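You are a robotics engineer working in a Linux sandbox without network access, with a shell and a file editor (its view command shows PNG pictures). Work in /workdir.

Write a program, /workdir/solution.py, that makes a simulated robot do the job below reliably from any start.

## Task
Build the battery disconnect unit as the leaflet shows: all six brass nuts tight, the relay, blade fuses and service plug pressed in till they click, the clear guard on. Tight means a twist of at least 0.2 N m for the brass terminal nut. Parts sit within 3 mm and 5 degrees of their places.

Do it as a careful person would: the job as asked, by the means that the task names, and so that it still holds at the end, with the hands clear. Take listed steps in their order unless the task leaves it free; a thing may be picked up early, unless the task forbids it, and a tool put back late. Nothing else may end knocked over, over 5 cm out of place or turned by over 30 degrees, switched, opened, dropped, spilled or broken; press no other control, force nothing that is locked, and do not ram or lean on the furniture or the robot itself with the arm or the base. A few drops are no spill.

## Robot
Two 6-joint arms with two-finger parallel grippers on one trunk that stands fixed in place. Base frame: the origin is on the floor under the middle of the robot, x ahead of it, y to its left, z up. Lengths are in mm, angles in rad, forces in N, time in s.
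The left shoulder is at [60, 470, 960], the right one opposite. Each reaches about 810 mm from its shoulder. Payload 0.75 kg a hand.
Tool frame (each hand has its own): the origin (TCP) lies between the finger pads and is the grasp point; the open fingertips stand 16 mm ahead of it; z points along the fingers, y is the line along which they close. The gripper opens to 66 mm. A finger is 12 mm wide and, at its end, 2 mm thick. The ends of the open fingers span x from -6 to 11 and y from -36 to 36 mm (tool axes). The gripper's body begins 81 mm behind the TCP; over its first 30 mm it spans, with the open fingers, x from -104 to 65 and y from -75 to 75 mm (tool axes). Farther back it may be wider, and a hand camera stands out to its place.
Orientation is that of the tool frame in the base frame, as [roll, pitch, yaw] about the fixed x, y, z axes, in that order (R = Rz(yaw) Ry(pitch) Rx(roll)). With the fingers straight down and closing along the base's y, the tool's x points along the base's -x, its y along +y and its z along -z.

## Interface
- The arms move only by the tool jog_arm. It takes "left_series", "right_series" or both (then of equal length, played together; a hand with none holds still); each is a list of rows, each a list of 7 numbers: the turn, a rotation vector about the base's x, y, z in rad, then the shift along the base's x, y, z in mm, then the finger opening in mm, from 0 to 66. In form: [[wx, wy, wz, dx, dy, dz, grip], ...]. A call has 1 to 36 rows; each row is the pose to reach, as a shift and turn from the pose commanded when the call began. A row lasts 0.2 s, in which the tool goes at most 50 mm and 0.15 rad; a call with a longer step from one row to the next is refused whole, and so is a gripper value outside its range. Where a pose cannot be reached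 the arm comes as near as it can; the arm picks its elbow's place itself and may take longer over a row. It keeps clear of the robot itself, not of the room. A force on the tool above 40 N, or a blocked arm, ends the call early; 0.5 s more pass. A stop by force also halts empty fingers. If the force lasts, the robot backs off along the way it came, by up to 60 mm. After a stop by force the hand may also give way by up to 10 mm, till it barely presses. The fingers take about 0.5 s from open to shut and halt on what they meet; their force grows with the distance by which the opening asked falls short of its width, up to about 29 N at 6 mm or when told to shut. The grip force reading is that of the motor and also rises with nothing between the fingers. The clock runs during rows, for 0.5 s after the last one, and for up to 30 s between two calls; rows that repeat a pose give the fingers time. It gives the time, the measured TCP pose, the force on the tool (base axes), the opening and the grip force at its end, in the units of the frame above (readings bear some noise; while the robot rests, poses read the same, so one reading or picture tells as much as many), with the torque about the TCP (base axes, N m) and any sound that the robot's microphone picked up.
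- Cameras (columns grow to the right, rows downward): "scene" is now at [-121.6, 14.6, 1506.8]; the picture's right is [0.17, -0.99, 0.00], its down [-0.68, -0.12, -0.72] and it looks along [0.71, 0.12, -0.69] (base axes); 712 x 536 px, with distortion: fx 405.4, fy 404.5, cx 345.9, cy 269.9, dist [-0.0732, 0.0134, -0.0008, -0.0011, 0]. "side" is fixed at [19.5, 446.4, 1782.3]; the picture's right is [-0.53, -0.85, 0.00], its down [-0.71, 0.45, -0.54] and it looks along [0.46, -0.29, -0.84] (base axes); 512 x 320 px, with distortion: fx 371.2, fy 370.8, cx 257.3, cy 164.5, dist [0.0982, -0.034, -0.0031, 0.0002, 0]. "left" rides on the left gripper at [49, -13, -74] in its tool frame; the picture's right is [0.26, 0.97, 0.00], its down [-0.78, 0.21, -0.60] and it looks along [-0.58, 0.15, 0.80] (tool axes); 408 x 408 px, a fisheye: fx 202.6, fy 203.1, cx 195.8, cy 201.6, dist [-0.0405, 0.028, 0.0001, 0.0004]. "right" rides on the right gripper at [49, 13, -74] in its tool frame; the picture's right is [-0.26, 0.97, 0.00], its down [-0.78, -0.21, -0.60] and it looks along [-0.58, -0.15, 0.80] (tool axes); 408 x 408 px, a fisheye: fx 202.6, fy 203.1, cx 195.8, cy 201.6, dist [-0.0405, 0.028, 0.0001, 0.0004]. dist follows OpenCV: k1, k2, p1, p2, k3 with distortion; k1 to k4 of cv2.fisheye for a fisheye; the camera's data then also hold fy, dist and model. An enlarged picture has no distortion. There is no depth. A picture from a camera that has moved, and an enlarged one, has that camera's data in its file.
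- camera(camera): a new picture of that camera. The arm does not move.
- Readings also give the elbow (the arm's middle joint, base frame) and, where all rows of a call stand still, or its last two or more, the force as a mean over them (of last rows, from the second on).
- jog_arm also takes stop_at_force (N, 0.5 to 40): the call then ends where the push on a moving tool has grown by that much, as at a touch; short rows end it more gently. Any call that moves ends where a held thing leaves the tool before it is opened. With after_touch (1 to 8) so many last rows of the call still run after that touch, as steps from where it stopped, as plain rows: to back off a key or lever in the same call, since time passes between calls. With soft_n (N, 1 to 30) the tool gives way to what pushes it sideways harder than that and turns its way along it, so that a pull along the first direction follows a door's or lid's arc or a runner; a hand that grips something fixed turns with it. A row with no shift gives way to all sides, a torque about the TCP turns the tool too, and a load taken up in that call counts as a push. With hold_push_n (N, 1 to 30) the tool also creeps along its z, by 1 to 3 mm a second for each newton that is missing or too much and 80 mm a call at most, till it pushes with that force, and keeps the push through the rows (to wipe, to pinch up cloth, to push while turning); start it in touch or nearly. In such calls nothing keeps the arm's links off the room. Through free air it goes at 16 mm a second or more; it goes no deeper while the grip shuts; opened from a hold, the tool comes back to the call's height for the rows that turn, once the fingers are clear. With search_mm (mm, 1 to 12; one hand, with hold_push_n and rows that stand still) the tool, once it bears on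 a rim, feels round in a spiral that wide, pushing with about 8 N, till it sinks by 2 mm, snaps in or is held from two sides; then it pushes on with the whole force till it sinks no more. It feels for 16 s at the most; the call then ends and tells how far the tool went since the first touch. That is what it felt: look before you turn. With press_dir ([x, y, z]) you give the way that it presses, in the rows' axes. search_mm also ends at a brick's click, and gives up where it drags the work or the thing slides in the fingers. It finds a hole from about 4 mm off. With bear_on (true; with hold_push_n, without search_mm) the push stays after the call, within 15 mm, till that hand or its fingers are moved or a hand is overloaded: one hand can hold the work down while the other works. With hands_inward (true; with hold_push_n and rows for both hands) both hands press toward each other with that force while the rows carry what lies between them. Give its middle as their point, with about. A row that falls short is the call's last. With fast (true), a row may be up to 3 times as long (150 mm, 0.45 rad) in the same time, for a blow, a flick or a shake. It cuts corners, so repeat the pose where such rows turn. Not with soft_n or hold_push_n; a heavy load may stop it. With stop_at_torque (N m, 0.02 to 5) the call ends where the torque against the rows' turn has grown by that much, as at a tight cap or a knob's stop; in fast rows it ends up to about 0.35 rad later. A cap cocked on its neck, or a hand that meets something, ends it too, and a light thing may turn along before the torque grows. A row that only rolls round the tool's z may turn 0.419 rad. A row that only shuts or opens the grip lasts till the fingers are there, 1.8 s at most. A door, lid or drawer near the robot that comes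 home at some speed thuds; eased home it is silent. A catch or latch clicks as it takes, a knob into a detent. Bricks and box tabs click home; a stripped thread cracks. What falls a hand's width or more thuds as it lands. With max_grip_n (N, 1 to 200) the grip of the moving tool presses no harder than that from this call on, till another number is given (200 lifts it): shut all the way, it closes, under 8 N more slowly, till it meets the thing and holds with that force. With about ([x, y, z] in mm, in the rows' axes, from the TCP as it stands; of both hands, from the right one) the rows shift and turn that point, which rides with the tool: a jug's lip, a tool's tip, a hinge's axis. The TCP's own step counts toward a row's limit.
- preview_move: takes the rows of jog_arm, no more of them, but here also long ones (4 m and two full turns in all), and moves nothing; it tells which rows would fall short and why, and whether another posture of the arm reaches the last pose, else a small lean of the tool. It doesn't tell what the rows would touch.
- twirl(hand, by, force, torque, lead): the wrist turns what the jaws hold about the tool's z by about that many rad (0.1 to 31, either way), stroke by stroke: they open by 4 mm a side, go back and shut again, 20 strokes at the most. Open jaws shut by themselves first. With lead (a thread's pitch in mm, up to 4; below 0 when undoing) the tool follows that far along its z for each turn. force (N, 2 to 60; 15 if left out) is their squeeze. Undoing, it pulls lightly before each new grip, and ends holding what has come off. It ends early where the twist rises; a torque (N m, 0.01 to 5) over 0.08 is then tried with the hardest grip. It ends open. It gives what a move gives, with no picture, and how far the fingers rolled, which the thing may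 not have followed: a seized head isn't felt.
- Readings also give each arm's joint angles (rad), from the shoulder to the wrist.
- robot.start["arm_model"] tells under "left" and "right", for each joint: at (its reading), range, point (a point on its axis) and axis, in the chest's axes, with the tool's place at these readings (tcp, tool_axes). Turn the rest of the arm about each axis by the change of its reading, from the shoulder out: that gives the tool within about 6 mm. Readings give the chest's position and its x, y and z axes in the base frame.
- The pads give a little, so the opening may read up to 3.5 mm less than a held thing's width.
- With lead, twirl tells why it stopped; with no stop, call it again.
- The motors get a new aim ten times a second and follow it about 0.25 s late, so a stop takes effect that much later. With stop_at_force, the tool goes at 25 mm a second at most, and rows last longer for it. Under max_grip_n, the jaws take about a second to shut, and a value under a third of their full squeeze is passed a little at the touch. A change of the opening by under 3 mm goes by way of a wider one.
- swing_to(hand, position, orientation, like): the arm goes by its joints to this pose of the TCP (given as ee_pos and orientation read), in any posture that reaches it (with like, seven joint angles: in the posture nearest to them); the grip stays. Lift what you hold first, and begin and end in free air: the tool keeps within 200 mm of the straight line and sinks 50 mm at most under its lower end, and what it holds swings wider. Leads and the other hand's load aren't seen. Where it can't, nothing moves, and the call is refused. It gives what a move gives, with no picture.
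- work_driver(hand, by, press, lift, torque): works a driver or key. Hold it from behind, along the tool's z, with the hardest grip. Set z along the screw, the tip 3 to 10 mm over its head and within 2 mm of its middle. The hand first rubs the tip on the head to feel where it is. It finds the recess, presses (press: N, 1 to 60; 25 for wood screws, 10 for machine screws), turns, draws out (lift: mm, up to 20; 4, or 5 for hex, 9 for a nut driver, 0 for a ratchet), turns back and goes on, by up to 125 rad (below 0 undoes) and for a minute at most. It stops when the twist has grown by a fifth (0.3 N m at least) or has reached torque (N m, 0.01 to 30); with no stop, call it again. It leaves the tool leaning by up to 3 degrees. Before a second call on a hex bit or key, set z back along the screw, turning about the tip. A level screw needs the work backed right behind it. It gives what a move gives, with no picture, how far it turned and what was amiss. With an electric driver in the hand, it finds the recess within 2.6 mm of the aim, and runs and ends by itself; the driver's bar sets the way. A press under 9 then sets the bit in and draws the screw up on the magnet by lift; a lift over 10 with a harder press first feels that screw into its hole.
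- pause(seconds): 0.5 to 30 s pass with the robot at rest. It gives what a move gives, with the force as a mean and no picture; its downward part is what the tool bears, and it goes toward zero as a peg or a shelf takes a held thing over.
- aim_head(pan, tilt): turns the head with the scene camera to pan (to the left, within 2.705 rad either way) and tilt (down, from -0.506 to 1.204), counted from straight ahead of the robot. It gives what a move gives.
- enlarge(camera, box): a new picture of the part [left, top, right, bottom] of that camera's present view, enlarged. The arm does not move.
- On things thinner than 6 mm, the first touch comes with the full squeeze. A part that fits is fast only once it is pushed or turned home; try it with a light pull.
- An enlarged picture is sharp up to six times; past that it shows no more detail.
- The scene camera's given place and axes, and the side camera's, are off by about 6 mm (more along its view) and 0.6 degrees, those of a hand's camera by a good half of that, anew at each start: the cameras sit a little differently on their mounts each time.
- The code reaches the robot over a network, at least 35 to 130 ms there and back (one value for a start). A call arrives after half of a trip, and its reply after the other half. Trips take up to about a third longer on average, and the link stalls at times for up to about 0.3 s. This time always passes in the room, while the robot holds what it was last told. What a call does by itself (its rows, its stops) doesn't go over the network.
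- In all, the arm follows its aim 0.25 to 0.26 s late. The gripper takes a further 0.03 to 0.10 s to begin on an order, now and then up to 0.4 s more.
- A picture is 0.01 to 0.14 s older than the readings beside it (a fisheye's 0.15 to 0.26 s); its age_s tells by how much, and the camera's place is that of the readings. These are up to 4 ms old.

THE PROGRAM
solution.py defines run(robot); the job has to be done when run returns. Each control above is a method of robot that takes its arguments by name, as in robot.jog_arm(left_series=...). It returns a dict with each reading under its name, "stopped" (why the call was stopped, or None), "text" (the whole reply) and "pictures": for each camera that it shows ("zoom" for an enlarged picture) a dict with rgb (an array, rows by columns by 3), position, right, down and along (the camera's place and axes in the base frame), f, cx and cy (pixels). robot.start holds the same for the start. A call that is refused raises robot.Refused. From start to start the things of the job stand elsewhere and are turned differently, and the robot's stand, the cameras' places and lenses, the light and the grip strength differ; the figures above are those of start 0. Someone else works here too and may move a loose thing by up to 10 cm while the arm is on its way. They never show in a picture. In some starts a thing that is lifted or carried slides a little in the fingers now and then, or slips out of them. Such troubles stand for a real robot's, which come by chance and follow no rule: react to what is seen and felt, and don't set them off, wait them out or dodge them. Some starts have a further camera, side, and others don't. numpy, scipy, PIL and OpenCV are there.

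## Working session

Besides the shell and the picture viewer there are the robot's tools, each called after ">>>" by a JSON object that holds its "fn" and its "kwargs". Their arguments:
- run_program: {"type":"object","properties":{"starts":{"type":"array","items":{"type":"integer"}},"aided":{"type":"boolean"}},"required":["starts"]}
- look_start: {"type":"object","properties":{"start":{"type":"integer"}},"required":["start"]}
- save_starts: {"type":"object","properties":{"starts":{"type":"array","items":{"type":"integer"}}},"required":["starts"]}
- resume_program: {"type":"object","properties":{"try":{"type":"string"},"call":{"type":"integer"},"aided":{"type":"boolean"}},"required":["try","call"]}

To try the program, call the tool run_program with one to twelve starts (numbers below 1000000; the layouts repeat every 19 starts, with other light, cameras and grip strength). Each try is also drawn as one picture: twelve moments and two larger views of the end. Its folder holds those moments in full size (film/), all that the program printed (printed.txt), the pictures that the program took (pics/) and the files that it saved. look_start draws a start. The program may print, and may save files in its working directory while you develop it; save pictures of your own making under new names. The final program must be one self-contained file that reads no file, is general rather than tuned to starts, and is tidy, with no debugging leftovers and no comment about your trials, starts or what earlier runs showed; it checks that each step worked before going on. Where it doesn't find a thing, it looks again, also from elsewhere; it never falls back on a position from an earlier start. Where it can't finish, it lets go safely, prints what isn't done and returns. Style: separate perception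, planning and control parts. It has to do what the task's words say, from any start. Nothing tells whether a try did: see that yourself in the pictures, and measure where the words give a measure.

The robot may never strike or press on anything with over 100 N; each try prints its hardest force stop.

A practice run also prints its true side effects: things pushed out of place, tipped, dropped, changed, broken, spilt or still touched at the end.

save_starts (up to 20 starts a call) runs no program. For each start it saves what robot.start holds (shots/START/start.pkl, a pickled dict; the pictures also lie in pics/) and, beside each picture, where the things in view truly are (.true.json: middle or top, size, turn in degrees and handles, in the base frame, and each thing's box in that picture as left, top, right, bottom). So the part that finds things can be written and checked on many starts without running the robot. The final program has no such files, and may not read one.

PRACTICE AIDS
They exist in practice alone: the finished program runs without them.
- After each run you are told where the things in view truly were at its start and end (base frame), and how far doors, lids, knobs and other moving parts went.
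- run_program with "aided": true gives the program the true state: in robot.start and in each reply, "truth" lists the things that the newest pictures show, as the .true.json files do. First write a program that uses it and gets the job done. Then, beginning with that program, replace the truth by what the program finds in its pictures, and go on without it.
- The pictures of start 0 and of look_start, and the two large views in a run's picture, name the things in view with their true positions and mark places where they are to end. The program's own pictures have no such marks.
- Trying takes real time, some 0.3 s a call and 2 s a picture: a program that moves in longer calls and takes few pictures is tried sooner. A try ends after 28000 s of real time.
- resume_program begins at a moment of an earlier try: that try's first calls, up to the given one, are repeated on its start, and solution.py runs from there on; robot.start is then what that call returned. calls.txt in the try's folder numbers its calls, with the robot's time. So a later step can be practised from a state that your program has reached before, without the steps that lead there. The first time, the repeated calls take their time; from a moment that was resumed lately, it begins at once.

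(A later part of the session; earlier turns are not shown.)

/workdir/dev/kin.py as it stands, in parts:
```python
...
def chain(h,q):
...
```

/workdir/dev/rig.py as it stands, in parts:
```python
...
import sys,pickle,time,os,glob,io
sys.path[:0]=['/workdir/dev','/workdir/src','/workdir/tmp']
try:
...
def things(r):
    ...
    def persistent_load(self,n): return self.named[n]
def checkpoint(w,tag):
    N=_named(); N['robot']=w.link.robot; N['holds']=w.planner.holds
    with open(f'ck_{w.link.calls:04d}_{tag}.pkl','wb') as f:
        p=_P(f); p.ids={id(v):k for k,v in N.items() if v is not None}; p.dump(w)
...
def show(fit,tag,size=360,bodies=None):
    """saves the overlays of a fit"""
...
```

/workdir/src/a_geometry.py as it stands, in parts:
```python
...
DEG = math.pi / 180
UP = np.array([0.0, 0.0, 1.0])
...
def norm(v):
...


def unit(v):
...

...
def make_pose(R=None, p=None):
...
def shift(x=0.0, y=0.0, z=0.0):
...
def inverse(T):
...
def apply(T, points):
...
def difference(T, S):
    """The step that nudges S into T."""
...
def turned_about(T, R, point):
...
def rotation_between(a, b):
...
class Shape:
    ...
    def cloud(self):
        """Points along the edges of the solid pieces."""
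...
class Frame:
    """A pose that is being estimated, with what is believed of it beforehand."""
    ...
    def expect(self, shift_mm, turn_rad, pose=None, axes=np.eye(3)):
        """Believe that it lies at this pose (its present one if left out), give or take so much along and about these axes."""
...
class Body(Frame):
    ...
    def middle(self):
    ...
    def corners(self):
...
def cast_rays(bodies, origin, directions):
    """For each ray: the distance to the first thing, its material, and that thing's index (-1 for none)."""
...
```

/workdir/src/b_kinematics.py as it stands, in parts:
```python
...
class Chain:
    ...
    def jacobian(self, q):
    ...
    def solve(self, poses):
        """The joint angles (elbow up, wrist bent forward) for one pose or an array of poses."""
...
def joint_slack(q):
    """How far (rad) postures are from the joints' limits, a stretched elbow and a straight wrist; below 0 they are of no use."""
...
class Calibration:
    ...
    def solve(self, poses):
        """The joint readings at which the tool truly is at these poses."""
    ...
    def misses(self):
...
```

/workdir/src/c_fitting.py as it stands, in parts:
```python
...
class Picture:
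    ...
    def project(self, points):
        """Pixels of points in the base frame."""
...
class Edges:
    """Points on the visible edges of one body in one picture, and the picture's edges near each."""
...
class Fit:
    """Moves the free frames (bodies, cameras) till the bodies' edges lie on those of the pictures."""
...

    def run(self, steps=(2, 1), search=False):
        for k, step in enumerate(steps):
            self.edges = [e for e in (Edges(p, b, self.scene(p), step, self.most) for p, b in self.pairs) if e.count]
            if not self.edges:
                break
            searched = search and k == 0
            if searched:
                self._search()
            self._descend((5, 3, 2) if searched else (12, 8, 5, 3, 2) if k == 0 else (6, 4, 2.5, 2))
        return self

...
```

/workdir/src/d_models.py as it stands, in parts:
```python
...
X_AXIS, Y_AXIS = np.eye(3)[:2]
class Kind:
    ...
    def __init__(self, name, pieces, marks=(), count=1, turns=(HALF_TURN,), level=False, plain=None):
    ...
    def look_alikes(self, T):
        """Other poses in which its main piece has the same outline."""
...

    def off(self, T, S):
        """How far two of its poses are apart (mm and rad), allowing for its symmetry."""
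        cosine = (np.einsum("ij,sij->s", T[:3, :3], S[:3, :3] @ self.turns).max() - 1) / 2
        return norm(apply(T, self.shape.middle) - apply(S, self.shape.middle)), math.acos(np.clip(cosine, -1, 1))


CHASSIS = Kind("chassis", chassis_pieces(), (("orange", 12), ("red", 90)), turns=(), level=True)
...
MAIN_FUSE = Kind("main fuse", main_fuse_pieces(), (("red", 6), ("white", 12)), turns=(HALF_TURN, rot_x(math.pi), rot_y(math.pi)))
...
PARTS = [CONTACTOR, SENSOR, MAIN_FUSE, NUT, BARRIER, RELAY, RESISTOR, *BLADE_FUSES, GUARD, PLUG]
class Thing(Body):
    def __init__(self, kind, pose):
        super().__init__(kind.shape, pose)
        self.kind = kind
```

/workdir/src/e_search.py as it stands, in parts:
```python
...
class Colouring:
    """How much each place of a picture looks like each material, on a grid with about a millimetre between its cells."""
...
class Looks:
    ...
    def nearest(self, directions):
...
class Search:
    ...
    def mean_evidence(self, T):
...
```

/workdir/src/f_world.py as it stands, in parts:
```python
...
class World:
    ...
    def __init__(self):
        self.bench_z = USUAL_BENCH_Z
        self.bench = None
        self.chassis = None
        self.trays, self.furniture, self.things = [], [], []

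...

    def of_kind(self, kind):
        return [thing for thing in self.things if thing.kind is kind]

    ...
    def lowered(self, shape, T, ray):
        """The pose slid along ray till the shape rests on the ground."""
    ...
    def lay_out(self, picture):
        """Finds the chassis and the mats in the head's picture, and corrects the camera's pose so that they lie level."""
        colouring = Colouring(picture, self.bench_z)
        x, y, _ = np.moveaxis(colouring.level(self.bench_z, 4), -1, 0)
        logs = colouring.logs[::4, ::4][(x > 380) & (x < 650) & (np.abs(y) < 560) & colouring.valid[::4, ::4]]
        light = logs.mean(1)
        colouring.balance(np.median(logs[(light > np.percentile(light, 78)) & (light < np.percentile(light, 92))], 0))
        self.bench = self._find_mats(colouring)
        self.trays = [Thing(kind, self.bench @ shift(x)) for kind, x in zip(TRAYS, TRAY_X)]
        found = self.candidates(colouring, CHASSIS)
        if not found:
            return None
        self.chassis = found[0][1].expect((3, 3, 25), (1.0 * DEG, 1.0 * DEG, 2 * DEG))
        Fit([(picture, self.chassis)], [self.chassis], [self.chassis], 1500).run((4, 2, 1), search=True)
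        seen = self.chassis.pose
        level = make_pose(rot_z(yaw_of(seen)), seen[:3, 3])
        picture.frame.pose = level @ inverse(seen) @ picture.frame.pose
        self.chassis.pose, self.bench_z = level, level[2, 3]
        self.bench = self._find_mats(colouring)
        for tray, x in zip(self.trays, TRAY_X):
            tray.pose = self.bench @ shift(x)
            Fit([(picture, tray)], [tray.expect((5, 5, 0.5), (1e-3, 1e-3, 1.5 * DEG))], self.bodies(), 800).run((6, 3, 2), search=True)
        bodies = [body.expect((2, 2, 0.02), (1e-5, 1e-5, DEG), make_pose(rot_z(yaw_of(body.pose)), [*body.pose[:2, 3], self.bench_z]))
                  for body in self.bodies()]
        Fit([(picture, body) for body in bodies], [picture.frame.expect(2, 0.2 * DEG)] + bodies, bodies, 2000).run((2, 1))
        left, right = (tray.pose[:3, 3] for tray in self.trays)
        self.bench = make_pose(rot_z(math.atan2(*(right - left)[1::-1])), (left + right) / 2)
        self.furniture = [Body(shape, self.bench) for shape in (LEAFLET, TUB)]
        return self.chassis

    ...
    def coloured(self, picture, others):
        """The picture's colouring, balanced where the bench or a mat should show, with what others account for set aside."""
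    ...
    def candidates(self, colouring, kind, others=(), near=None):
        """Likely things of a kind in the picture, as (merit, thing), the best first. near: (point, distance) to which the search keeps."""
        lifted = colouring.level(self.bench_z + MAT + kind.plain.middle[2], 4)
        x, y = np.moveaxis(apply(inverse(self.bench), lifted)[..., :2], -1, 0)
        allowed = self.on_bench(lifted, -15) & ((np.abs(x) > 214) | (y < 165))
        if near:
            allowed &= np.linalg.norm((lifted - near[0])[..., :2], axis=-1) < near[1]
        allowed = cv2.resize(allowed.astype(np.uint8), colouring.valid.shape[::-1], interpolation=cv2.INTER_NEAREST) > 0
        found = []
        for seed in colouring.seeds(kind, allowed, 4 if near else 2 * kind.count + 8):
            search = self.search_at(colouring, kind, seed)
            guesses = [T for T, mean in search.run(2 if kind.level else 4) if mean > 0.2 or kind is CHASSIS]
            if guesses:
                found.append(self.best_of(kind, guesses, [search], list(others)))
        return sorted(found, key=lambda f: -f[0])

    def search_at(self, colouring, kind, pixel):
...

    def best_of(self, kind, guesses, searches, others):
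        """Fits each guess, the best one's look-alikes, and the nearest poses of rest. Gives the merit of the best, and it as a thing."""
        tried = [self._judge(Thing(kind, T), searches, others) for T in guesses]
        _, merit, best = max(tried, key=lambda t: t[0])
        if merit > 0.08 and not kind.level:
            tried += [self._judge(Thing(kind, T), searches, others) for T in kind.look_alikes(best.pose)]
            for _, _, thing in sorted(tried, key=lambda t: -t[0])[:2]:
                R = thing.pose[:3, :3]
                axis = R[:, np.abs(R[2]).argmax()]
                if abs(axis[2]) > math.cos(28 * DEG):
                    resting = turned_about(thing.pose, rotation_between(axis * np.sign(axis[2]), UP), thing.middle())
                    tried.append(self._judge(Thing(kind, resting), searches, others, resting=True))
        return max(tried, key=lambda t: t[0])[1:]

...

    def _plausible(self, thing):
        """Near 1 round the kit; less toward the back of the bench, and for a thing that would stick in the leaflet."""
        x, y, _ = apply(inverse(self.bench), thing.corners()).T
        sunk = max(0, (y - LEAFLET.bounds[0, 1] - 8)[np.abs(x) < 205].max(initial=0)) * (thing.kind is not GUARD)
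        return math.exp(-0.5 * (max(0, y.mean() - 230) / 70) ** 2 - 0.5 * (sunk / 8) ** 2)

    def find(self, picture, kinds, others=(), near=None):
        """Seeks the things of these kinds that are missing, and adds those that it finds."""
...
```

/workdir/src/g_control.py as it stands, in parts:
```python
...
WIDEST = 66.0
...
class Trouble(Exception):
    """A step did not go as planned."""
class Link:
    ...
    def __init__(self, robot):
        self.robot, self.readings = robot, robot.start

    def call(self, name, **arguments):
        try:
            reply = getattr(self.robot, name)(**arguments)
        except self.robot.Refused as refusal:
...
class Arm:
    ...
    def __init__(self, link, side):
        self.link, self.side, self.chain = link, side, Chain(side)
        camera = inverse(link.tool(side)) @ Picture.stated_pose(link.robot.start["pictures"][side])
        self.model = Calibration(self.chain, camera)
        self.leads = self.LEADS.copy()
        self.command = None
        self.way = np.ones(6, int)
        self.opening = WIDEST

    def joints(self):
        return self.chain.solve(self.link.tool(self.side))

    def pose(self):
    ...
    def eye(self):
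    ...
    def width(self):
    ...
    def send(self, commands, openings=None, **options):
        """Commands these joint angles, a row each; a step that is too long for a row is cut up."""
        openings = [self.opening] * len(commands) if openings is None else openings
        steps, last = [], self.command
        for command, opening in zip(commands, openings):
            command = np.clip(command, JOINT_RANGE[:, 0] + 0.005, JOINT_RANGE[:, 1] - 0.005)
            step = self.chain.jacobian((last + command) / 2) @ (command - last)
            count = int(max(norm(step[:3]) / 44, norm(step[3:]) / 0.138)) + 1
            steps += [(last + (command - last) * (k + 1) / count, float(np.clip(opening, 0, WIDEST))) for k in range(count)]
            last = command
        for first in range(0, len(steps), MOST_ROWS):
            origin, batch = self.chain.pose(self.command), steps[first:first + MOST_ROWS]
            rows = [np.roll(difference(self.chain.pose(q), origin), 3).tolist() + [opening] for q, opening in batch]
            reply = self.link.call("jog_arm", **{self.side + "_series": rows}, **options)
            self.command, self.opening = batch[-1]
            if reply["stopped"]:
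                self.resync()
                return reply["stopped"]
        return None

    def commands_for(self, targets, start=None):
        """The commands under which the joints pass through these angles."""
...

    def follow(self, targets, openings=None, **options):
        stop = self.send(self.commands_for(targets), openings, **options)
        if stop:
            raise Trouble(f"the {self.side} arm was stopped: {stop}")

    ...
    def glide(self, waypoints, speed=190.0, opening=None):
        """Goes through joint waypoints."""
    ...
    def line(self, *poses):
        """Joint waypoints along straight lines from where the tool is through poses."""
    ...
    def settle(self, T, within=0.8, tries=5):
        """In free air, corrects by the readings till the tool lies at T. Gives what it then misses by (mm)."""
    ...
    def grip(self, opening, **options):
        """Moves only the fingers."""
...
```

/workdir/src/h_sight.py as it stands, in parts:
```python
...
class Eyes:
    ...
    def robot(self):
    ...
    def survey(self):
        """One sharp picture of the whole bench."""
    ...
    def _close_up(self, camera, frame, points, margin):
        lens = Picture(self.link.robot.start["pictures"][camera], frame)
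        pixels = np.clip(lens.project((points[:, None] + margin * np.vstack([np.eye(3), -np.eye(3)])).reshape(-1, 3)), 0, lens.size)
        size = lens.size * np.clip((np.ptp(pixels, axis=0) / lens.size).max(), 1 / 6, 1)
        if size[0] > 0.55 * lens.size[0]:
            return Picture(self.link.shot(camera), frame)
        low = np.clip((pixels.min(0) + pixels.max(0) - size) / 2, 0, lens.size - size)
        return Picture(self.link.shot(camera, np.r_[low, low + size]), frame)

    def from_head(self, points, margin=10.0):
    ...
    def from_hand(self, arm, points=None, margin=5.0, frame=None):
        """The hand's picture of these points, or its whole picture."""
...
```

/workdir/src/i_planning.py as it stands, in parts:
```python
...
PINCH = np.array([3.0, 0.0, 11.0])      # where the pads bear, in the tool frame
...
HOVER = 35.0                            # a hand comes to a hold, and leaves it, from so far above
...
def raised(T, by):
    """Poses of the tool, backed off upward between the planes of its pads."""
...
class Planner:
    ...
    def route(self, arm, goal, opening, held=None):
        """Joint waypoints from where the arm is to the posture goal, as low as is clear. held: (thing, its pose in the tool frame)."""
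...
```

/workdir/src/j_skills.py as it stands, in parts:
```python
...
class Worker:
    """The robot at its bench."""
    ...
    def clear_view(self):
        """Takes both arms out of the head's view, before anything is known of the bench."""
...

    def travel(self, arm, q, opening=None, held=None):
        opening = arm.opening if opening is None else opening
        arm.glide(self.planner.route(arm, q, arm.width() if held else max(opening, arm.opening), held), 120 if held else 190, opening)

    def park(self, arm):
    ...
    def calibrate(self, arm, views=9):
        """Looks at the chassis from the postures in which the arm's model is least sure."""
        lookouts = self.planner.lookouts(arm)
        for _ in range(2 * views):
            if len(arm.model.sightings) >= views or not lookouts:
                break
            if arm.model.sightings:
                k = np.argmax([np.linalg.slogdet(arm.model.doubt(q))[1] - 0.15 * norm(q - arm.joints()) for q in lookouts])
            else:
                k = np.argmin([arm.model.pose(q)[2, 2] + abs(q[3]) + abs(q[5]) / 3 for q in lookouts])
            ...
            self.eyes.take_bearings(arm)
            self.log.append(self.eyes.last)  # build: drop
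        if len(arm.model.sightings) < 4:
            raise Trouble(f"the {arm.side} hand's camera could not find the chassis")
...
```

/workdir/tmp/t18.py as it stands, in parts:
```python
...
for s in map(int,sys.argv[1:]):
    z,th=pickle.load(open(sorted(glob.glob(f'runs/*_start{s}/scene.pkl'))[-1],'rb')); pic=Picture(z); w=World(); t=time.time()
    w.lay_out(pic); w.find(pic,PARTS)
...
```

```bash
cd /workdir; python3 - <<'E'
def sub(p,a,b,n=1):
    s=open(p).read(); assert s.count(a)>=1,(p,a); open(p,'w').write(s.replace(a,b) if n==0 else s.replace(a,b,n))
# fitting: steps in mm
sub('src/c_fitting.py','''    def run(self, steps=(2, 1), search=False):
        for k, step in enumerate(steps):
            self.edges = [e for e in (Edges(p, b, self.scene(p), step, self.most) for p, b in self.pairs) if e.count]
''','''    def run(self, steps=(2, 1), search=False, at=None):
        """steps: how coarsely each round looks, in pixels, or in mm at the point 'at'."""
        for k, step in enumerate(steps):
            pixels = {p: step if at is None else max(1, round(step * p.focal[0] / norm(at - p.pose[:3, 3]))) for p, _ in self.pairs}
            self.edges = [e for e in (Edges(p, b, self.scene(p), pixels[p], self.most) for p, b in self.pairs) if e.count]
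''')
sub('src/d_models.py','''    def off(self, T, S):
        """How far two of its poses are apart (mm and rad), allowing for its symmetry."""
        cosine = (np.einsum("ij,sij->s", T[:3, :3], S[:3, :3] @ self.turns).max() - 1) / 2
        return norm(apply(T, self.shape.middle) - apply(S, self.shape.middle)), math.acos(np.clip(cosine, -1, 1))
''','''    def nearest(self, T, S):
        """Of the poses that are the same as T by its symmetry, the one nearest to S."""
        return T @ make_pose(self.turns[np.einsum("ij,sij->s", S[:3, :3], T[:3, :3] @ self.turns).argmax()])

    def off(self, T, S):
        """How far two of its poses are apart (mm and rad), allowing for its symmetry."""
        return norm(apply(T, self.shape.middle) - apply(S, self.shape.middle)), norm(difference(self.nearest(T, S), S)[3:])
''')
sub('src/d_models.py','''        self.kind = kind
''' if False else '''        super().__init__(kind.shape, pose)
        self.kind = kind''','''        super().__init__(kind.shape, pose)
        self.kind = kind
        self.place = None       # its place on the chassis, once it is there''')
s=open('src/f_world.py').read()
a=s.index('    def best_of('); b=s.index('    def _plausible')
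s=s[:a]+'''    def best_of(self, kind, guesses, pictures, others, search=None):
        """Fits each guess, the best one's look-alikes, and the nearest poses of rest. Gives the merit of the best, and it as a thing."""
        judge = functools.partial(self._judge, kind, pictures, others, search)
        tried = [judge(T) for T in guesses]
        _, merit, best = max(tried, key=lambda t: t[0])
        if merit > 0.08 and not kind.level:
            tried += [judge(T) for T in kind.look_alikes(best.pose)]
            for _, _, thing in sorted(tried, key=lambda t: -t[0])[:2]:
                R = thing.pose[:3, :3]
                axis = R[:, np.abs(R[2]).argmax()]
                if abs(axis[2]) > math.cos(28 * DEG):
                    tried.append(judge(turned_about(thing.pose, rotation_between(axis * np.sign(axis[2]), UP), thing.middle()), True))
        return max(tried, key=lambda t: t[0])[1:]

    def _judge(self, kind, pictures, others, search, start, resting=False):
        """Fits a guess to the pictures' edges. Gives its rank among other guesses, its merit, and the thing."""
        thing, fit, by_hand = Thing(kind, start), None, norm(pictures[-1].pose[:3, 3] - start[:3, 3]) < 450
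        tilt, yaw = (2 * DEG, 3 * DEG) if kind.level else (1.5 * DEG if resting else 10 * DEG, 10 * DEG)
        for searching, steps in ((True, (1.8, 0.9) if kind.level or by_hand else (0.9,)), (False, (0.6, 0.25) if by_hand else (0.9, 0.3))):
            ray = unit(thing.middle() - self.head.pose[:3, 3])
            if kind is not CHASSIS and not by_hand:
                thing.pose = self.lowered(kind.shape, thing.pose, ray)
            thing.expect(4, (tilt, tilt, yaw), make_pose(start[:3, :3], thing.pose[:3, 3]) if resting else None)
            thing.weight[:3, :3] -= np.outer(ray, ray) * (1 / 4 ** 2 - 1 / 10 ** 2) * (kind is CHASSIS or by_hand)
            fit = Fit([(picture, thing) for picture in pictures], [thing], others + [thing], 250).run(steps, searching, thing.middle())
        quality = np.mean([share for share, count in (fit.quality(picture=picture) for picture in pictures) if count > 10] or [0])
        mean, area = search.mean_evidence(thing.pose) if search else (0.6, 1)
        merit = quality * max(mean, 0) * self._plausible(thing)
        odds = (1.1 if resting else 1) * (0.85 if thing.pose[2, 2] < -0.5 and kind is not MAIN_FUSE else 1)
        thing.debug = quality, mean, fit  # build: drop
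        return quality * merit * area ** 0.5 * odds, merit, thing

'''+s[b:]
s=s.replace("self.best_of(kind, guesses, [search], list(others))","self.best_of(kind, guesses, [colouring.picture], list(others), search)")
s=s.replace("""        self.bench = None
        self.chassis = None
""","""        self.head = self.bench = self.chassis = None
""")
s=s.replace("""        colouring = Colouring(picture, self.bench_z)
        x, y, _ =""","""        self.head, colouring = picture.frame, Colouring(picture, self.bench_z)
        x, y, _ =""")
s=s.replace("""    def of_kind(self, kind):""","""    def move_chassis(self, pose):
        for thing in self.things:
            if thing.place:
                thing.pose = pose @ inverse(self.chassis.pose) @ thing.pose
        self.chassis.pose = pose

    def of_kind(self, kind):""")
open('src/f_world.py','w').write(s)

# control
sub('src/g_control.py','''        self.robot, self.readings = robot, robot.start

    def call(self, name, **arguments):
        try:
''','''        self.robot, self.readings, self.lenses = robot, robot.start, robot.start["pictures"]
        self.calls = 0  # build: drop

    def call(self, name, **arguments):
        self.calls += 1  # build: drop
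        try:
''')
sub('src/g_control.py','link.robot.start["pictures"][side]','link.lenses[side]')
sub('src/h_sight.py','self.link.robot.start["pictures"][camera]','self.link.lenses[camera]')
sub('src/g_control.py','''        self.opening = WIDEST

''','''        self.opening = WIDEST
        self.held = None        # a thing, and its pose in the tool frame

''')
sub('src/g_control.py','''            self.command, self.opening = batch[-1]
''','''            self.command, self.opening = batch[-1]
            if self.held:
                self.held[0].pose = self.pose() @ self.held[1]
''')
sub('src/g_control.py','''    def follow(self, targets, openings=None, **options):
        stop = self.send(self.commands_for(targets), openings, **options)
''','''    def give(self, q, force, torque=(0, 0, 0)):
        """How far the joints give way when the tool exerts this force (N) and torque (N mm)."""
        return self.chain.jacobian(q).T @ np.r_[force, torque] / self.STIFFNESS

    def follow(self, targets, openings=None, pushes=0.0, **options):
        stop = self.send(np.array(self.commands_for(targets)) + pushes, openings, **options)
''')
E
cat >> src/h_sight.py <<'E'

    def share_seen(self, frame, body, points=None):
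        """The share of a body, or of some points, that nothing else hides from a camera."""
        points = apply(body.pose, body.shape.cloud[::len(body.shape.cloud) // 60 + 1]) if points is None else points
        sight = points - frame.pose[:3, 3]
        far = cast_rays([other for other in self.scene() if other is not body], frame.pose[:3, 3], unit(sight))[0]
        return float(np.mean(far > np.linalg.norm(sight, axis=1) - 3))

    def inspect(self, thing, arm=None):
        """Measures anew where a loose thing lies, from the head and, if given, from a hand. Tells whether it is still about there."""
        others, kind = [body for body in self.scene() if body is not thing], thing.kind
        pictures, search, guesses = [], None, [thing.pose]
        if arm is None or self.share_seen(self.head, thing) > 0.5:
            pictures.append(self.from_head(thing.corners(), 15))
            colouring = self.world.coloured(pictures[0], others)
            search = self.world.search_at(colouring, kind, pictures[0].project(apply(thing.pose, kind.plain.middle)))
        if arm:
            pictures.append(self.from_hand(arm, thing.corners(), 10))
        merit, seen = self.world.best_of(kind, guesses, pictures, others, search)
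        self.note(seen.debug[2], f"inspect {kind.name} {merit:.2f}")  # build: drop
        if merit > 0.1:
            thing.pose = kind.nearest(seen.pose, thing.pose)
        return merit > 0.1

    def _with_head(self, thing, points, pictures):
        """Adds the head's picture of these points if enough of the thing shows. Gives the frames that are then free."""
        if self.share_seen(self.head, thing) < 0.25:
            return []
        pictures.append(self.from_head(points, 15))
        pictures[-1].frame = Frame(self.head.pose).expect(0.7, 0.01 * DEG)
        return [pictures[-1].frame]

    def see_held(self, arm, spread=2.0):
        """Measures how the thing lies in the hand. Tells whether it is there."""
        thing, tool = arm.held[0], arm.pose()
        pictures = [self.from_hand(arm, thing.corners(), 3 * spread)]
        free = [thing] + self._with_head(thing, thing.corners(), pictures)
        for searching, steps in ((True, (0.5 * spread, 0.5)), (False, (0.4, 0.2))):
            thing.expect((spread, 1, spread), np.array([1, 2, 1]) * spread * DEG, axes=tool[:3, :3])
            fit = Fit([(picture, thing) for picture in pictures], free, self.scene(), 400).run(steps, searching, thing.middle())
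        self.note(fit, f"held {thing.kind.name}")  # build: drop
        arm.held = thing, inverse(tool) @ thing.pose
        return fit.quality()[0] > 0.25

    def see_seat(self, arm, sights):
        """Measures the held thing and the chassis together, round these points. Gives the chassis' pose as the arm's model sees it."""
        thing, tool, frame = arm.held[0], arm.pose(), Frame(arm.eye())
        pictures = [self.from_hand(arm, point[None], 22, frame) for point in sights if self.share_seen(frame, thing, point + 12 * np.vstack([np.eye(3), -np.eye(3)])) > 0.3]
        pictures.append(self.from_hand(arm, frame=frame))
        chassis = Thing(CHASSIS, self.world.chassis.pose).expect(1.0, 0.2 * DEG)
        thing.expect((0.7, 0.4, 0.7), np.array([0.7, 1.5, 0.7]) * DEG, axes=tool[:3, :3])
        free = [thing, chassis] + self._with_head(thing, sights, pictures)
        scene = [chassis if body is self.world.chassis else body for body in self.scene()]
        fit = Fit(list(itertools.product(pictures, (thing, chassis))), free, scene, 400).run((0.5, 0.25, 0.2), at=thing.middle())
        self.note(fit, f"seat {thing.kind.name}")  # build: drop
        arm.held = thing, inverse(tool) @ thing.pose
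        return chassis.pose

    def see_chassis(self, spread=2.0):
        """Measures anew, from the head, where the chassis stands."""
        chassis = Thing(CHASSIS, self.world.chassis.pose)
        picture = self.from_head(chassis.corners(), 3 * spread)
        scene = [chassis if body is self.world.chassis else body for body in self.scene()]
        for searching, size in ((True, spread), (False, 1.0)):
            chassis.expect((size, size, 0.02), (1e-5, 1e-5, 0.5 * size * DEG))
            fit = Fit([(picture, chassis)], [chassis], scene, 1200).run((max(1, size / 2), 0.6), searching, chassis.middle())
        self.note(fit, "chassis")  # build: drop
        if fit.quality()[0] > 0.25:
            self.world.move_chassis(chassis.pose)
        return fit.quality()[0] > 0.25

    def note(self, fit, text):  # build: drop
        import rig  # build: drop
        rig.show(fit, text)  # build: drop
E
python3 - <<'E'
p='/workdir/src/j_skills.py'; s=open(p).read()
s=s.replace('''    def travel(self, arm, q, opening=None, held=None):
        opening = arm.opening if opening is None else opening
        arm.glide(self.planner.route(arm, q, arm.width() if held else max(opening, arm.opening), held), 120 if held else 190, opening)
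''','''    def travel(self, arm, q, opening=None):
        opening = arm.opening if opening is None else opening
        arm.glide(self.planner.route(arm, q, max(opening, arm.width()), arm.held), 120 if arm.held else 190, opening)
''')
s=s.replace("            self.log.append(self.eyes.last)  # build: drop\n","")
s+='''
    def make_way(self, arm):
        for other in self.arms:
            if other is not arm:
                self.park(other)

    def take(self, thing, move):
        """Picks a thing up. Tells whether it lay as the move was planned for."""
        arm, planned = move.arm, thing.pose
        self.make_way(arm)
        self.travel(arm, arm.model.solve(raised(planned @ move.hold, HOVER)), move.opening)
        if not self.eyes.inspect(thing, arm):
            raise Trouble(f"the {thing.kind.name} is not where it was")
        far, turn = thing.kind.off(thing.pose, planned)
        print("take: off", far, turn / DEG)  # build: drop
        if far > 4 or turn > 8 * DEG:
            return False
        T = thing.pose @ move.hold
        arm.glide(arm.line(raised(T, HOVER), raised(T, 14)), 60)
        arm.settle(raised(T, 14), 1.2, 3)
        arm.glide(arm.line(T), 30)
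        print("at grasp", difference(arm.pose(), T) * [1, 1, 1, 57, 57, 57])  # build: drop
        grasped = inverse(arm.pose()) @ thing.pose
        arm.grip(0)
        print("width", arm.width(), move.width, self.link.readings[arm.side + "_finger_force"])  # build: drop
        if not -5 < arm.width() - move.width < 3:
            raise Trouble(f"the fingers did not close on the {thing.kind.name}")
        centre = apply(grasped @ move.hold, PINCH)
        arm.held = thing, shift(y=-centre[1]) @ turned_about(grasped, rotation_between((grasped @ move.hold)[:3, 1], Y_AXIS), centre)
        arm.glide(arm.line(raised(arm.pose(), HOVER)), 60)
        before = arm.held[1]  # build: drop
        if not self.eyes.see_held(arm):
            raise Trouble(f"the {thing.kind.name} is not in the hand")
        print("in hand", difference(arm.held[1], before) * [1, 1, 1, 57, 57, 57], arm.width())  # build: drop
        return True

    def let_go(self, arm, play=3.0):
        """Opens the fingers and draws the hand up."""
        arm.held = None
        arm.grip(arm.width() + 2 * play + 3)
        self.back_off(arm)

    def back_off(self, arm):
        T = arm.pose()
        heights = [by for by in np.arange(10, HOVER + 1, 5) if joint_slack(arm.model.solve(raised(T, by))) > -0.1]
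        arm.glide(arm.line(raised(T, max(heights, default=10))), 60)

    def set_down(self, arm, pose):
        thing, grasp = arm.held
        T = pose @ inverse(grasp)
        self.travel(arm, arm.model.solve(raised(T, 25)))
        arm.glide(arm.line(raised(T, -1.0)), 35)
        self.let_go(arm)
        self.eyes.inspect(thing, arm)
        print("set down", thing.kind.off(thing.pose, pose))  # build: drop

    def aim(self, arm, goal, height, sights, within=0.5):
        """Brings the held thing to so far over its goal on the chassis, by sight. Gives the chassis' pose as the arm's model sees it."""
        chassis = self.world.chassis.pose
        self.travel(arm, arm.model.solve(chassis @ shift(z=height + 12) @ goal @ inverse(arm.held[1])))
        for _ in range(3):
            T = chassis @ shift(z=height) @ goal @ inverse(arm.held[1])
            arm.glide(arm.line(T), 30)
            arm.settle(T, 0.7, 3)
            chassis = self.eyes.see_seat(arm, apply(chassis @ goal, sights))
            miss = difference(inverse(chassis) @ arm.held[0].pose, shift(z=height) @ goal)
            print("aim", miss * [1, 1, 1, 57, 57, 57], difference(chassis, self.world.chassis.pose) * [1, 1, 1, 57, 57, 57])  # build: drop
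            if norm(miss[:2]) < 2 * within:
                break
        return chassis
'''
open(p,'w').write(s)
E
cat > solution.py <<'E'
import sys; sys.path.insert(0,'/workdir/dev')
from rig import *
def run(robot):
    w=Worker(robot); t0=time.process_time()
    w.clear_view()
    pic=w.eyes.survey(); stated=pic.frame.pose.copy()
    out=dict(rgb=pic.rgb,f=pic.focal[0],fy=pic.focal[1],cx=pic.centre[0]+.5,cy=pic.centre[1]+.5,position=stated[:3,3],right=stated[:3,0],down=stated[:3,1],along=stated[:3,2])
    pickle.dump((out,things(w.link.readings)),open('scene.pkl','wb'))
    w.world.lay_out(pic); w.world.find(pic,PARTS,w.eyes.robot())
    print('missing',[k.name for k in PARTS if len(w.world.of_kind(k))<k.count],round(time.process_time()-t0))
    for a in w.arms:
        w.calibrate(a); m=a.model.misses()*K
        print(a.side,'rms',np.sqrt((m**2).mean(0)),'joints',a.model.offsets[:6]/DEG,round(time.process_time()-t0),w.link.readings['clock'])
    for t in w.world.things: t.debug=None
    w.world.chassis.debug=None; w.eyes.last=None
    checkpoint(w,'cal')
E
sed -i 's/def checkpoint(w,tag):/def checkpoint(w,tag):\n    for t in w.world.things+[w.world.chassis]: t.debug=None\n    w.eyes.last=None/' dev/rig.py
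./py tmp/t18.py 4
```

```text
4 15 missing [] ['contactor@[705.0, -361.0] t0 d10 t1']
```

>>> {"fn": "run_program", "kwargs": {"starts": [4,12,14,15,16,17,18], "aided": true}}

```text
start 4: the program ran to its end; ended at 136 s after 75 calls; force stops 0; side effects: none; picture: runs/012_start4/film.png
truly, at the start (base frame, mm): disconnect unit chassis middle [492.0, -28.0, 778.0], turned -90.0 degrees; contactor middle [603.0, -262.0, 773.0], turned -90.0 degrees; contactor middle [705.0, -361.0, 765.0], turned -53.0 degrees; main fuse middle [528.0, -262.0, 764.0], turned -90.0 degrees; current sensor middle [361.0, -455.0, 759.0], turned -179.0 degrees; barrier plate middle [469.0, 280.0, 780.0], turned -90.0 degrees; precharge resistor middle [351.0, -80.0, 749.0], turned 98.0 degrees; clear touch guard middle [656.0, 312.0, 795.0], turned 156.0 degrees; brass terminal nut middle [310.0, 168.0, 749.0], turned 11.0 degrees; brass terminal nut middle [426.0, 182.0, 756.0], turned 160.0 degrees; brass terminal nut middle [294.0, 246.0, 748.0], turned 121.0 degrees; brass terminal nut middle [319.0, 16.0, 748.0], turned 157.0 degrees; brass terminal nut middle [301.0, 335.0, 752.0], turned 92.0 degrees; brass terminal nut middle [523.0, 172.0, 756.0], turned -82.0 degrees; precharge relay middle [373.0, -295.0, 763.0], turned 52.0 degrees; yellow blade fuse middle [532.0, -494.0, 744.0], turned 129.0 degrees
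truly, at the end (base frame, mm): disconnect unit chassis middle [492.0, -28.0, 778.0], turned -90.0 degrees; contactor middle [603.0, -262.0, 773.0], turned -90.0 degrees; contactor middle [705.0, -361.0, 765.0], turned -53.0 degrees; main fuse middle [528.0, -262.0, 764.0], turned -90.0 degrees; current sensor middle [361.0, -455.0, 759.0], turned -179.0 degrees; barrier plate middle [469.0, 280.0, 780.0], turned -90.0 degrees; precharge resistor middle [351.0, -80.0, 749.0], turned 98.0 degrees; clear touch guard middle [656.0, 312.0, 795.0], turned 156.0 degrees; brass terminal nut middle [310.0, 168.0, 749.0], turned 11.0 degrees; brass terminal nut middle [426.0, 182.0, 756.0], turned 160.0 degrees; brass terminal nut middle [294.0, 246.0, 748.0], turned 121.0 degrees; brass terminal nut middle [319.0, 16.0, 748.0], turned 157.0 degrees; brass terminal nut middle [301.0, 335.0, 752.0], turned 92.0 degrees; brass terminal nut middle [523.0, 172.0, 756.0], turned -82.0 degrees; precharge relay middle [373.0, -295.0, 763.0], turned 52.0 degrees; yellow blade fuse middle [532.0, -494.0, 744.0], turned 129.0 degrees
missing [] 18
left rms [0.18 0.37 0.26 0.09 0.05 0.06] joints [-0.24 -0.13  0.21  0.53  2.26  0.29] 23 79.5
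right rms [0.48 0.45 0.42 0.15 0.13 0.08] joints [-0.05 -0.39 -0.14  0.66  1.21 -0.46] 27 136.4

start 12: the program ran to its end; ended at 128 s after 80 calls; force stops 0; side effects: none; picture: runs/012_start12/film.png
truly, at the start (base frame, mm): disconnect unit chassis middle [503.0, 75.0, 778.0], turned -90.0 degrees; contactor middle [570.0, -128.0, 773.0], turned 13.0 degrees; contactor middle [579.0, -351.0, 773.0], turned -63.0 degrees; main fuse middle [701.0, -247.0, 753.0], turned 176.0 degrees; current sensor middle [311.0, -190.0, 756.0], turned -84.0 degrees; barrier plate middle [469.0, 380.0, 780.0], turned -90.0 degrees; precharge resistor middle [393.0, -398.0, 753.0], turned -127.0 degrees; clear touch guard middle [598.0, 462.0, 795.0], turned 77.0 degrees; brass terminal nut middle [410.0, 359.0, 756.0], turned 86.0 degrees; brass terminal nut middle [357.0, 444.0, 756.0], turned -34.0 degrees; brass terminal nut middle [447.0, 530.0, 749.0], turned -109.0 degrees; brass terminal nut middle [333.0, 498.0, 756.0], turned -135.0 degrees; brass terminal nut middle [294.0, 372.0, 748.0], turned -75.0 degrees; brass terminal nut middle [353.0, 181.0, 748.0], turned 47.0 degrees; precharge relay middle [305.0, -286.0, 758.0], turned 167.0 degrees; yellow blade fuse middle [478.0, -413.0, 744.0], turned 54.0 degrees
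truly, at the end (base frame, mm): disconnect unit chassis middle [503.0, 75.0, 778.0], turned -90.0 degrees; contactor middle [570.0, -128.0, 773.0], turned 13.0 degrees; contactor middle [579.0, -351.0, 773.0], turned -63.0 degrees; main fuse middle [701.0, -247.0, 753.0], turned 176.0 degrees; current sensor middle [311.0, -190.0, 756.0], turned -84.0 degrees; barrier plate middle [469.0, 380.0, 780.0], turned -90.0 degrees; precharge resistor middle [393.0, -398.0, 753.0], turned -127.0 degrees; clear touch guard middle [598.0, 462.0, 795.0], turned 77.0 degrees; brass terminal nut middle [410.0, 359.0, 756.0], turned 86.0 degrees; brass terminal nut middle [357.0, 444.0, 756.0], turned -34.0 degrees; brass terminal nut middle [447.0, 530.0, 749.0], turned -109.0 degrees; brass terminal nut middle [333.0, 498.0, 756.0], turned -135.0 degrees; brass terminal nut middle [294.0, 372.0, 748.0], turned -75.0 degrees; brass terminal nut middle [353.0, 181.0, 748.0], turned 47.0 degrees; precharge relay middle [305.0, -286.0, 758.0], turned 167.0 degrees; yellow blade fuse middle [478.0, -413.0, 744.0], turned 54.0 degrees
missing [] 17
left rms [0.37 0.46 0.29 0.11 0.06 0.07] joints [ 0.65  0.02 -0.38 -1.47 -0.55  1.66] 21 77.6
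right rms [0.23 0.24 0.31 0.05 0.05 0.04] joints [-0.56 -0.71 -0.51  0.99  0.71  3.  ] 26 128.0

start 14: the program ran to its end; ended at 125 s after 72 calls; force stops 0; side effects: none; picture: runs/012_start14/film.png
truly, at the start (base frame, mm): disconnect unit chassis middle [504.0, 71.0, 778.0], turned -89.0 degrees; contactor middle [707.0, -229.0, 765.0], turned 180.0 degrees; contactor middle [421.0, -124.0, 773.0], turned 173.0 degrees; main fuse middle [614.0, -398.0, 753.0], turned 141.0 degrees; current sensor middle [529.0, -391.0, 757.0], turned -90.0 degrees; barrier plate middle [469.0, 380.0, 780.0], turned -90.0 degrees; precharge resistor middle [596.0, -166.0, 757.0], turned 92.0 degrees; clear touch guard middle [604.0, 454.0, 793.0], turned 100.0 degrees; brass terminal nut middle [330.0, 545.0, 752.0], turned -18.0 degrees; brass terminal nut middle [345.0, 125.0, 748.0], turned 133.0 degrees; brass terminal nut middle [489.0, 539.0, 752.0], turned -6.0 degrees; brass terminal nut middle [303.0, 471.0, 748.0], turned -79.0 degrees; brass terminal nut middle [301.0, 254.0, 752.0], turned 96.0 degrees; brass terminal nut middle [312.0, 367.0, 749.0], turned 150.0 degrees; precharge relay middle [551.0, -180.0, 766.0], turned -19.0 degrees; yellow blade fuse middle [353.0, -14.0, 744.0], turned 57.0 degrees
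truly, at the end (base frame, mm): disconnect unit chassis middle [504.0, 71.0, 778.0], turned -89.0 degrees; contactor middle [707.0, -229.0, 765.0], turned 180.0 degrees; contactor middle [454.0, -164.0, 773.0], turned -172.0 degrees; main fuse middle [614.0, -398.0, 753.0], turned 141.0 degrees; current sensor middle [529.0, -391.0, 757.0], turned -90.0 degrees; barrier plate middle [469.0, 380.0, 780.0], turned -90.0 degrees; precharge resistor middle [596.0, -166.0, 757.0], turned 92.0 degrees; clear touch guard middle [604.0, 454.0, 793.0], turned 100.0 degrees; brass terminal nut middle [330.0, 545.0, 752.0], turned -18.0 degrees; brass terminal nut middle [345.0, 125.0, 748.0], turned 133.0 degrees; brass terminal nut middle [489.0, 539.0, 752.0], turned -6.0 degrees; brass terminal nut middle [303.0, 471.0, 748.0], turned -79.0 degrees; brass terminal nut middle [301.0, 254.0, 752.0], turned 96.0 degrees; brass terminal nut middle [312.0, 367.0, 749.0], turned 150.0 degrees; precharge relay middle [551.0, -180.0, 766.0], turned -19.0 degrees; yellow blade fuse middle [353.0, -14.0, 744.0], turned 57.0 degrees
missing [] 15
left rms [0.4  0.5  0.35 0.14 0.12 0.09] joints [-0.17 -0.37 -0.08 -1.57 -2.26 -1.77] 20 75.2
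right rms [0.27 0.26 0.34 0.05 0.05 0.07] joints [-0.33 -0.04 -0.13  3.17  0.51  5.16] 24 125.1

start 15: the program ran to its end; ended at 131 s after 80 calls; force stops 0; side effects: none; picture: runs/012_start15/film.png
truly, at the start (base frame, mm): disconnect unit chassis middle [503.0, 25.0, 778.0], turned -90.0 degrees; contactor middle [597.0, -185.0, 773.0], turned 94.0 degrees; contactor middle [618.0, -404.0, 773.0], turned 104.0 degrees; main fuse middle [335.0, -36.0, 753.0], turned -68.0 degrees; current sensor middle [528.0, -348.0, 768.0], turned -90.0 degrees; barrier plate middle [469.0, 330.0, 780.0], turned -90.0 degrees; precharge resistor middle [375.0, -155.0, 757.0], turned -10.0 degrees; clear touch guard middle [644.0, 343.0, 795.0], turned 9.0 degrees; brass terminal nut middle [347.0, 480.0, 751.0], turned -133.0 degrees; brass terminal nut middle [330.0, 150.0, 748.0], turned 100.0 degrees; brass terminal nut middle [300.0, 237.0, 748.0], turned 32.0 degrees; brass terminal nut middle [353.0, 208.0, 756.0], turned 116.0 degrees; brass terminal nut middle [382.0, 541.0, 748.0], turned 83.0 degrees; brass terminal nut middle [336.0, 89.0, 748.0], turned 79.0 degrees; precharge relay middle [411.0, -310.0, 766.0], turned 82.0 degrees; yellow blade fuse middle [445.0, -449.0, 744.0], turned -124.0 degrees
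truly, at the end (base frame, mm): disconnect unit chassis middle [503.0, 25.0, 778.0], turned -90.0 degrees; contactor middle [597.0, -185.0, 773.0], turned 94.0 degrees; contactor middle [618.0, -404.0, 773.0], turned 104.0 degrees; main fuse middle [335.0, -36.0, 753.0], turned -68.0 degrees; current sensor middle [528.0, -348.0, 768.0], turned -90.0 degrees; barrier plate middle [469.0, 330.0, 780.0], turned -90.0 degrees; precharge resistor middle [375.0, -155.0, 757.0], turned -10.0 degrees; clear touch guard middle [644.0, 343.0, 795.0], turned 9.0 degrees; brass terminal nut middle [347.0, 480.0, 751.0], turned -133.0 degrees; brass terminal nut middle [330.0, 150.0, 748.0], turned 100.0 degrees; brass terminal nut middle [300.0, 237.0, 748.0], turned 32.0 degrees; brass terminal nut middle [353.0, 208.0, 756.0], turned 116.0 degrees; brass terminal nut middle [382.0, 541.0, 748.0], turned 83.0 degrees; brass terminal nut middle [336.0, 89.0, 748.0], turned 79.0 degrees; precharge relay middle [411.0, -310.0, 766.0], turned 82.0 degrees; yellow blade fuse middle [445.0, -449.0, 744.0], turned -124.0 degrees
missing ['main fuse', 'guard'] 16
left rms [0.31 0.36 0.5  0.07 0.11 0.06] joints [ 0.32  0.5  -0.41 -1.13 -2.27  2.44] 21 80.6
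right rms [0.28 0.3  0.44 0.07 0.05 0.06] joints [-0.02 -0.74  0.    0.3  -0.13  3.01] 25 131.3

start 16: the program ran to its end; ended at 132 s after 80 calls; force stops 0; side effects: none; picture: runs/012_start16/film.png
truly, at the start (base frame, mm): disconnect unit chassis middle [503.0, 75.0, 778.0], turned -90.0 degrees; contactor middle [698.0, -263.0, 765.0], turned -35.0 degrees; contactor middle [368.0, -428.0, 765.0], turned 18.0 degrees; main fuse middle [574.0, -253.0, 761.0], turned 91.0 degrees; current sensor middle [528.0, -298.0, 768.0], turned -90.0 degrees; barrier plate middle [469.0, 380.0, 780.0], turned -90.0 degrees; precharge resistor middle [366.0, -189.0, 757.0], turned -45.0 degrees; clear touch guard middle [576.0, 380.0, 795.0], turned -90.0 degrees; brass terminal nut middle [353.0, 401.0, 756.0], turned -140.0 degrees; brass terminal nut middle [355.0, 191.0, 748.0], turned 30.0 degrees; brass terminal nut middle [391.0, 582.0, 748.0], turned 109.0 degrees; brass terminal nut middle [304.0, 308.0, 748.0], turned 46.0 degrees; brass terminal nut middle [426.0, 243.0, 756.0], turned 139.0 degrees; brass terminal nut middle [298.0, 154.0, 748.0], turned 46.0 degrees; precharge relay middle [561.0, -392.0, 758.0], turned 29.0 degrees; yellow blade fuse middle [403.0, -319.0, 759.0], turned 158.0 degrees
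truly, at the end (base frame, mm): disconnect unit chassis middle [503.0, 75.0, 778.0], turned -90.0 degrees; contactor middle [698.0, -263.0, 765.0], turned -35.0 degrees; contactor middle [368.0, -428.0, 765.0], turned 18.0 degrees; main fuse middle [574.0, -253.0, 761.0], turned 91.0 degrees; current sensor middle [528.0, -298.0, 768.0], turned -90.0 degrees; barrier plate middle [469.0, 380.0, 780.0], turned -90.0 degrees; precharge resistor middle [366.0, -189.0, 757.0], turned -45.0 degrees; clear touch guard middle [576.0, 380.0, 795.0], turned -90.0 degrees; brass terminal nut middle [353.0, 401.0, 756.0], turned -140.0 degrees; brass terminal nut middle [355.0, 191.0, 748.0], turned 30.0 degrees; brass terminal nut middle [391.0, 582.0, 748.0], turned 109.0 degrees; brass terminal nut middle [304.0, 308.0, 748.0], turned 46.0 degrees; brass terminal nut middle [426.0, 243.0, 756.0], turned 139.0 degrees; brass terminal nut middle [298.0, 154.0, 748.0], turned 46.0 degrees; precharge relay middle [561.0, -392.0, 758.0], turned 29.0 degrees; yellow blade fuse middle [403.0, -319.0, 759.0], turned 158.0 degrees
missing [] 15
left rms [0.59 0.37 0.37 0.09 0.15 0.05] joints [ 1.72 -0.26  0.11 -7.31 -0.18 -0.38] 19 78.4
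right rms [1.76 0.23 0.45 0.05 0.43 0.05] joints [ 0.58  0.02  0.47 -2.1  -0.19  3.26] 24 131.8

start 17: the program ran to its end; ended at 138 s after 72 calls; force stops 0; side effects: none; picture: runs/012_start17/film.png
truly, at the start (base frame, mm): disconnect unit chassis middle [603.0, -25.0, 778.0], turned -90.0 degrees; contactor middle [703.0, -262.0, 773.0], turned -90.0 degrees; contactor middle [778.0, -374.0, 765.0], turned 71.0 degrees; main fuse middle [566.0, -239.0, 761.0], turned -51.0 degrees; current sensor middle [678.0, -493.0, 751.0], turned -175.0 degrees; barrier plate middle [569.0, 280.0, 780.0], turned -90.0 degrees; precharge resistor middle [465.0, -127.0, 749.0], turned 83.0 degrees; clear touch guard middle [693.0, 372.0, 795.0], turned -101.0 degrees; brass terminal nut middle [392.0, 262.0, 748.0], turned 102.0 degrees; brass terminal nut middle [479.0, 485.0, 748.0], turned 59.0 degrees; brass terminal nut middle [408.0, 184.0, 748.0], turned -154.0 degrees; brass terminal nut middle [423.0, 17.0, 748.0], turned 0.0 degrees; brass terminal nut middle [459.0, 322.0, 756.0], turned 159.0 degrees; brass terminal nut middle [521.0, 305.0, 756.0], turned -150.0 degrees; precharge relay middle [427.0, -389.0, 766.0], turned -172.0 degrees; yellow blade fuse middle [585.0, -428.0, 764.0], turned -26.0 degrees
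truly, at the end (base frame, mm): disconnect unit chassis middle [603.0, -25.0, 778.0], turned -90.0 degrees; contactor middle [703.0, -262.0, 773.0], turned -90.0 degrees; contactor middle [778.0, -374.0, 765.0], turned 71.0 degrees; main fuse middle [566.0, -239.0, 761.0], turned -51.0 degrees; current sensor middle [678.0, -493.0, 751.0], turned -175.0 degrees; barrier plate middle [569.0, 280.0, 780.0], turned -90.0 degrees; precharge resistor middle [465.0, -127.0, 749.0], turned 83.0 degrees; clear touch guard middle [693.0, 372.0, 795.0], turned -101.0 degrees; brass terminal nut middle [392.0, 262.0, 748.0], turned 102.0 degrees; brass terminal nut middle [479.0, 485.0, 748.0], turned 59.0 degrees; brass terminal nut middle [408.0, 184.0, 748.0], turned -154.0 degrees; brass terminal nut middle [423.0, 17.0, 748.0], turned 0.0 degrees; brass terminal nut middle [459.0, 322.0, 756.0], turned 159.0 degrees; brass terminal nut middle [521.0, 305.0, 756.0], turned -150.0 degrees; precharge relay middle [427.0, -389.0, 766.0], turned -172.0 degrees; yellow blade fuse middle [585.0, -428.0, 764.0], turned -26.0 degrees
missing ['yellow blade fuse'] 18
left rms [0.28 0.42 0.43 0.08 0.06 0.03] joints [-0.81 -0.22  0.03  1.55 -0.65  2.88] 23 83.2
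right rms [0.23 0.34 0.22 0.05 0.04 0.06] joints [-0.18  0.13 -0.47  2.62 -1.87 -1.28] 27 137.6

start 18: the program ran to its end; ended at 129 s after 72 calls; force stops 0; side effects: none; picture: runs/012_start18/film.png
truly, at the start (base frame, mm): disconnect unit chassis middle [509.0, 77.0, 778.0], turned -88.0 degrees; contactor middle [603.0, -162.0, 773.0], turned -90.0 degrees; contactor middle [534.0, -384.0, 770.0], turned -157.0 degrees; main fuse middle [439.0, -171.0, 762.0], turned 87.0 degrees; current sensor middle [691.0, -343.0, 751.0], turned -98.0 degrees; barrier plate middle [469.0, 380.0, 780.0], turned -90.0 degrees; precharge resistor middle [300.0, -170.0, 749.0], turned -107.0 degrees; clear touch guard middle [617.0, 447.0, 793.0], turned 100.0 degrees; brass terminal nut middle [387.0, 530.0, 749.0], turned 180.0 degrees; brass terminal nut middle [328.0, 380.0, 756.0], turned -78.0 degrees; brass terminal nut middle [426.0, 360.0, 756.0], turned 127.0 degrees; brass terminal nut middle [331.0, 145.0, 748.0], turned 97.0 degrees; brass terminal nut middle [411.0, 466.0, 756.0], turned 121.0 degrees; brass terminal nut middle [465.0, 596.0, 748.0], turned 171.0 degrees; precharge relay middle [361.0, 70.0, 758.0], turned -162.0 degrees; yellow blade fuse middle [431.0, -268.0, 752.0], turned 10.0 degrees
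truly, at the end (base frame, mm): disconnect unit chassis middle [509.0, 77.0, 778.0], turned -88.0 degrees; contactor middle [603.0, -162.0, 773.0], turned -90.0 degrees; contactor middle [534.0, -384.0, 770.0], turned -157.0 degrees; main fuse middle [439.0, -171.0, 762.0], turned 87.0 degrees; current sensor middle [691.0, -343.0, 751.0], turned -98.0 degrees; barrier plate middle [469.0, 380.0, 780.0], turned -90.0 degrees; precharge resistor middle [300.0, -170.0, 749.0], turned -107.0 degrees; clear touch guard middle [617.0, 447.0, 793.0], turned 100.0 degrees; brass terminal nut middle [387.0, 530.0, 749.0], turned 180.0 degrees; brass terminal nut middle [328.0, 380.0, 756.0], turned -78.0 degrees; brass terminal nut middle [426.0, 360.0, 756.0], turned 127.0 degrees; brass terminal nut middle [331.0, 145.0, 748.0], turned 97.0 degrees; brass terminal nut middle [411.0, 466.0, 756.0], turned 121.0 degrees; brass terminal nut middle [465.0, 596.0, 748.0], turned 171.0 degrees; precharge relay middle [361.0, 70.0, 758.0], turned -162.0 degrees; yellow blade fuse middle [431.0, -268.0, 752.0], turned 10.0 degrees
missing [] 16
left rms [0.36 0.36 0.19 0.1  0.07 0.03] joints [ 0.53 -0.13  0.25 -2.27  0.29 -4.55] 20 77.9
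right rms [0.28 0.7  0.27 0.16 0.04 0.07] joints [ 0.28 -0.32  0.09 -1.3   1.09 -1.44] 24 128.9
```

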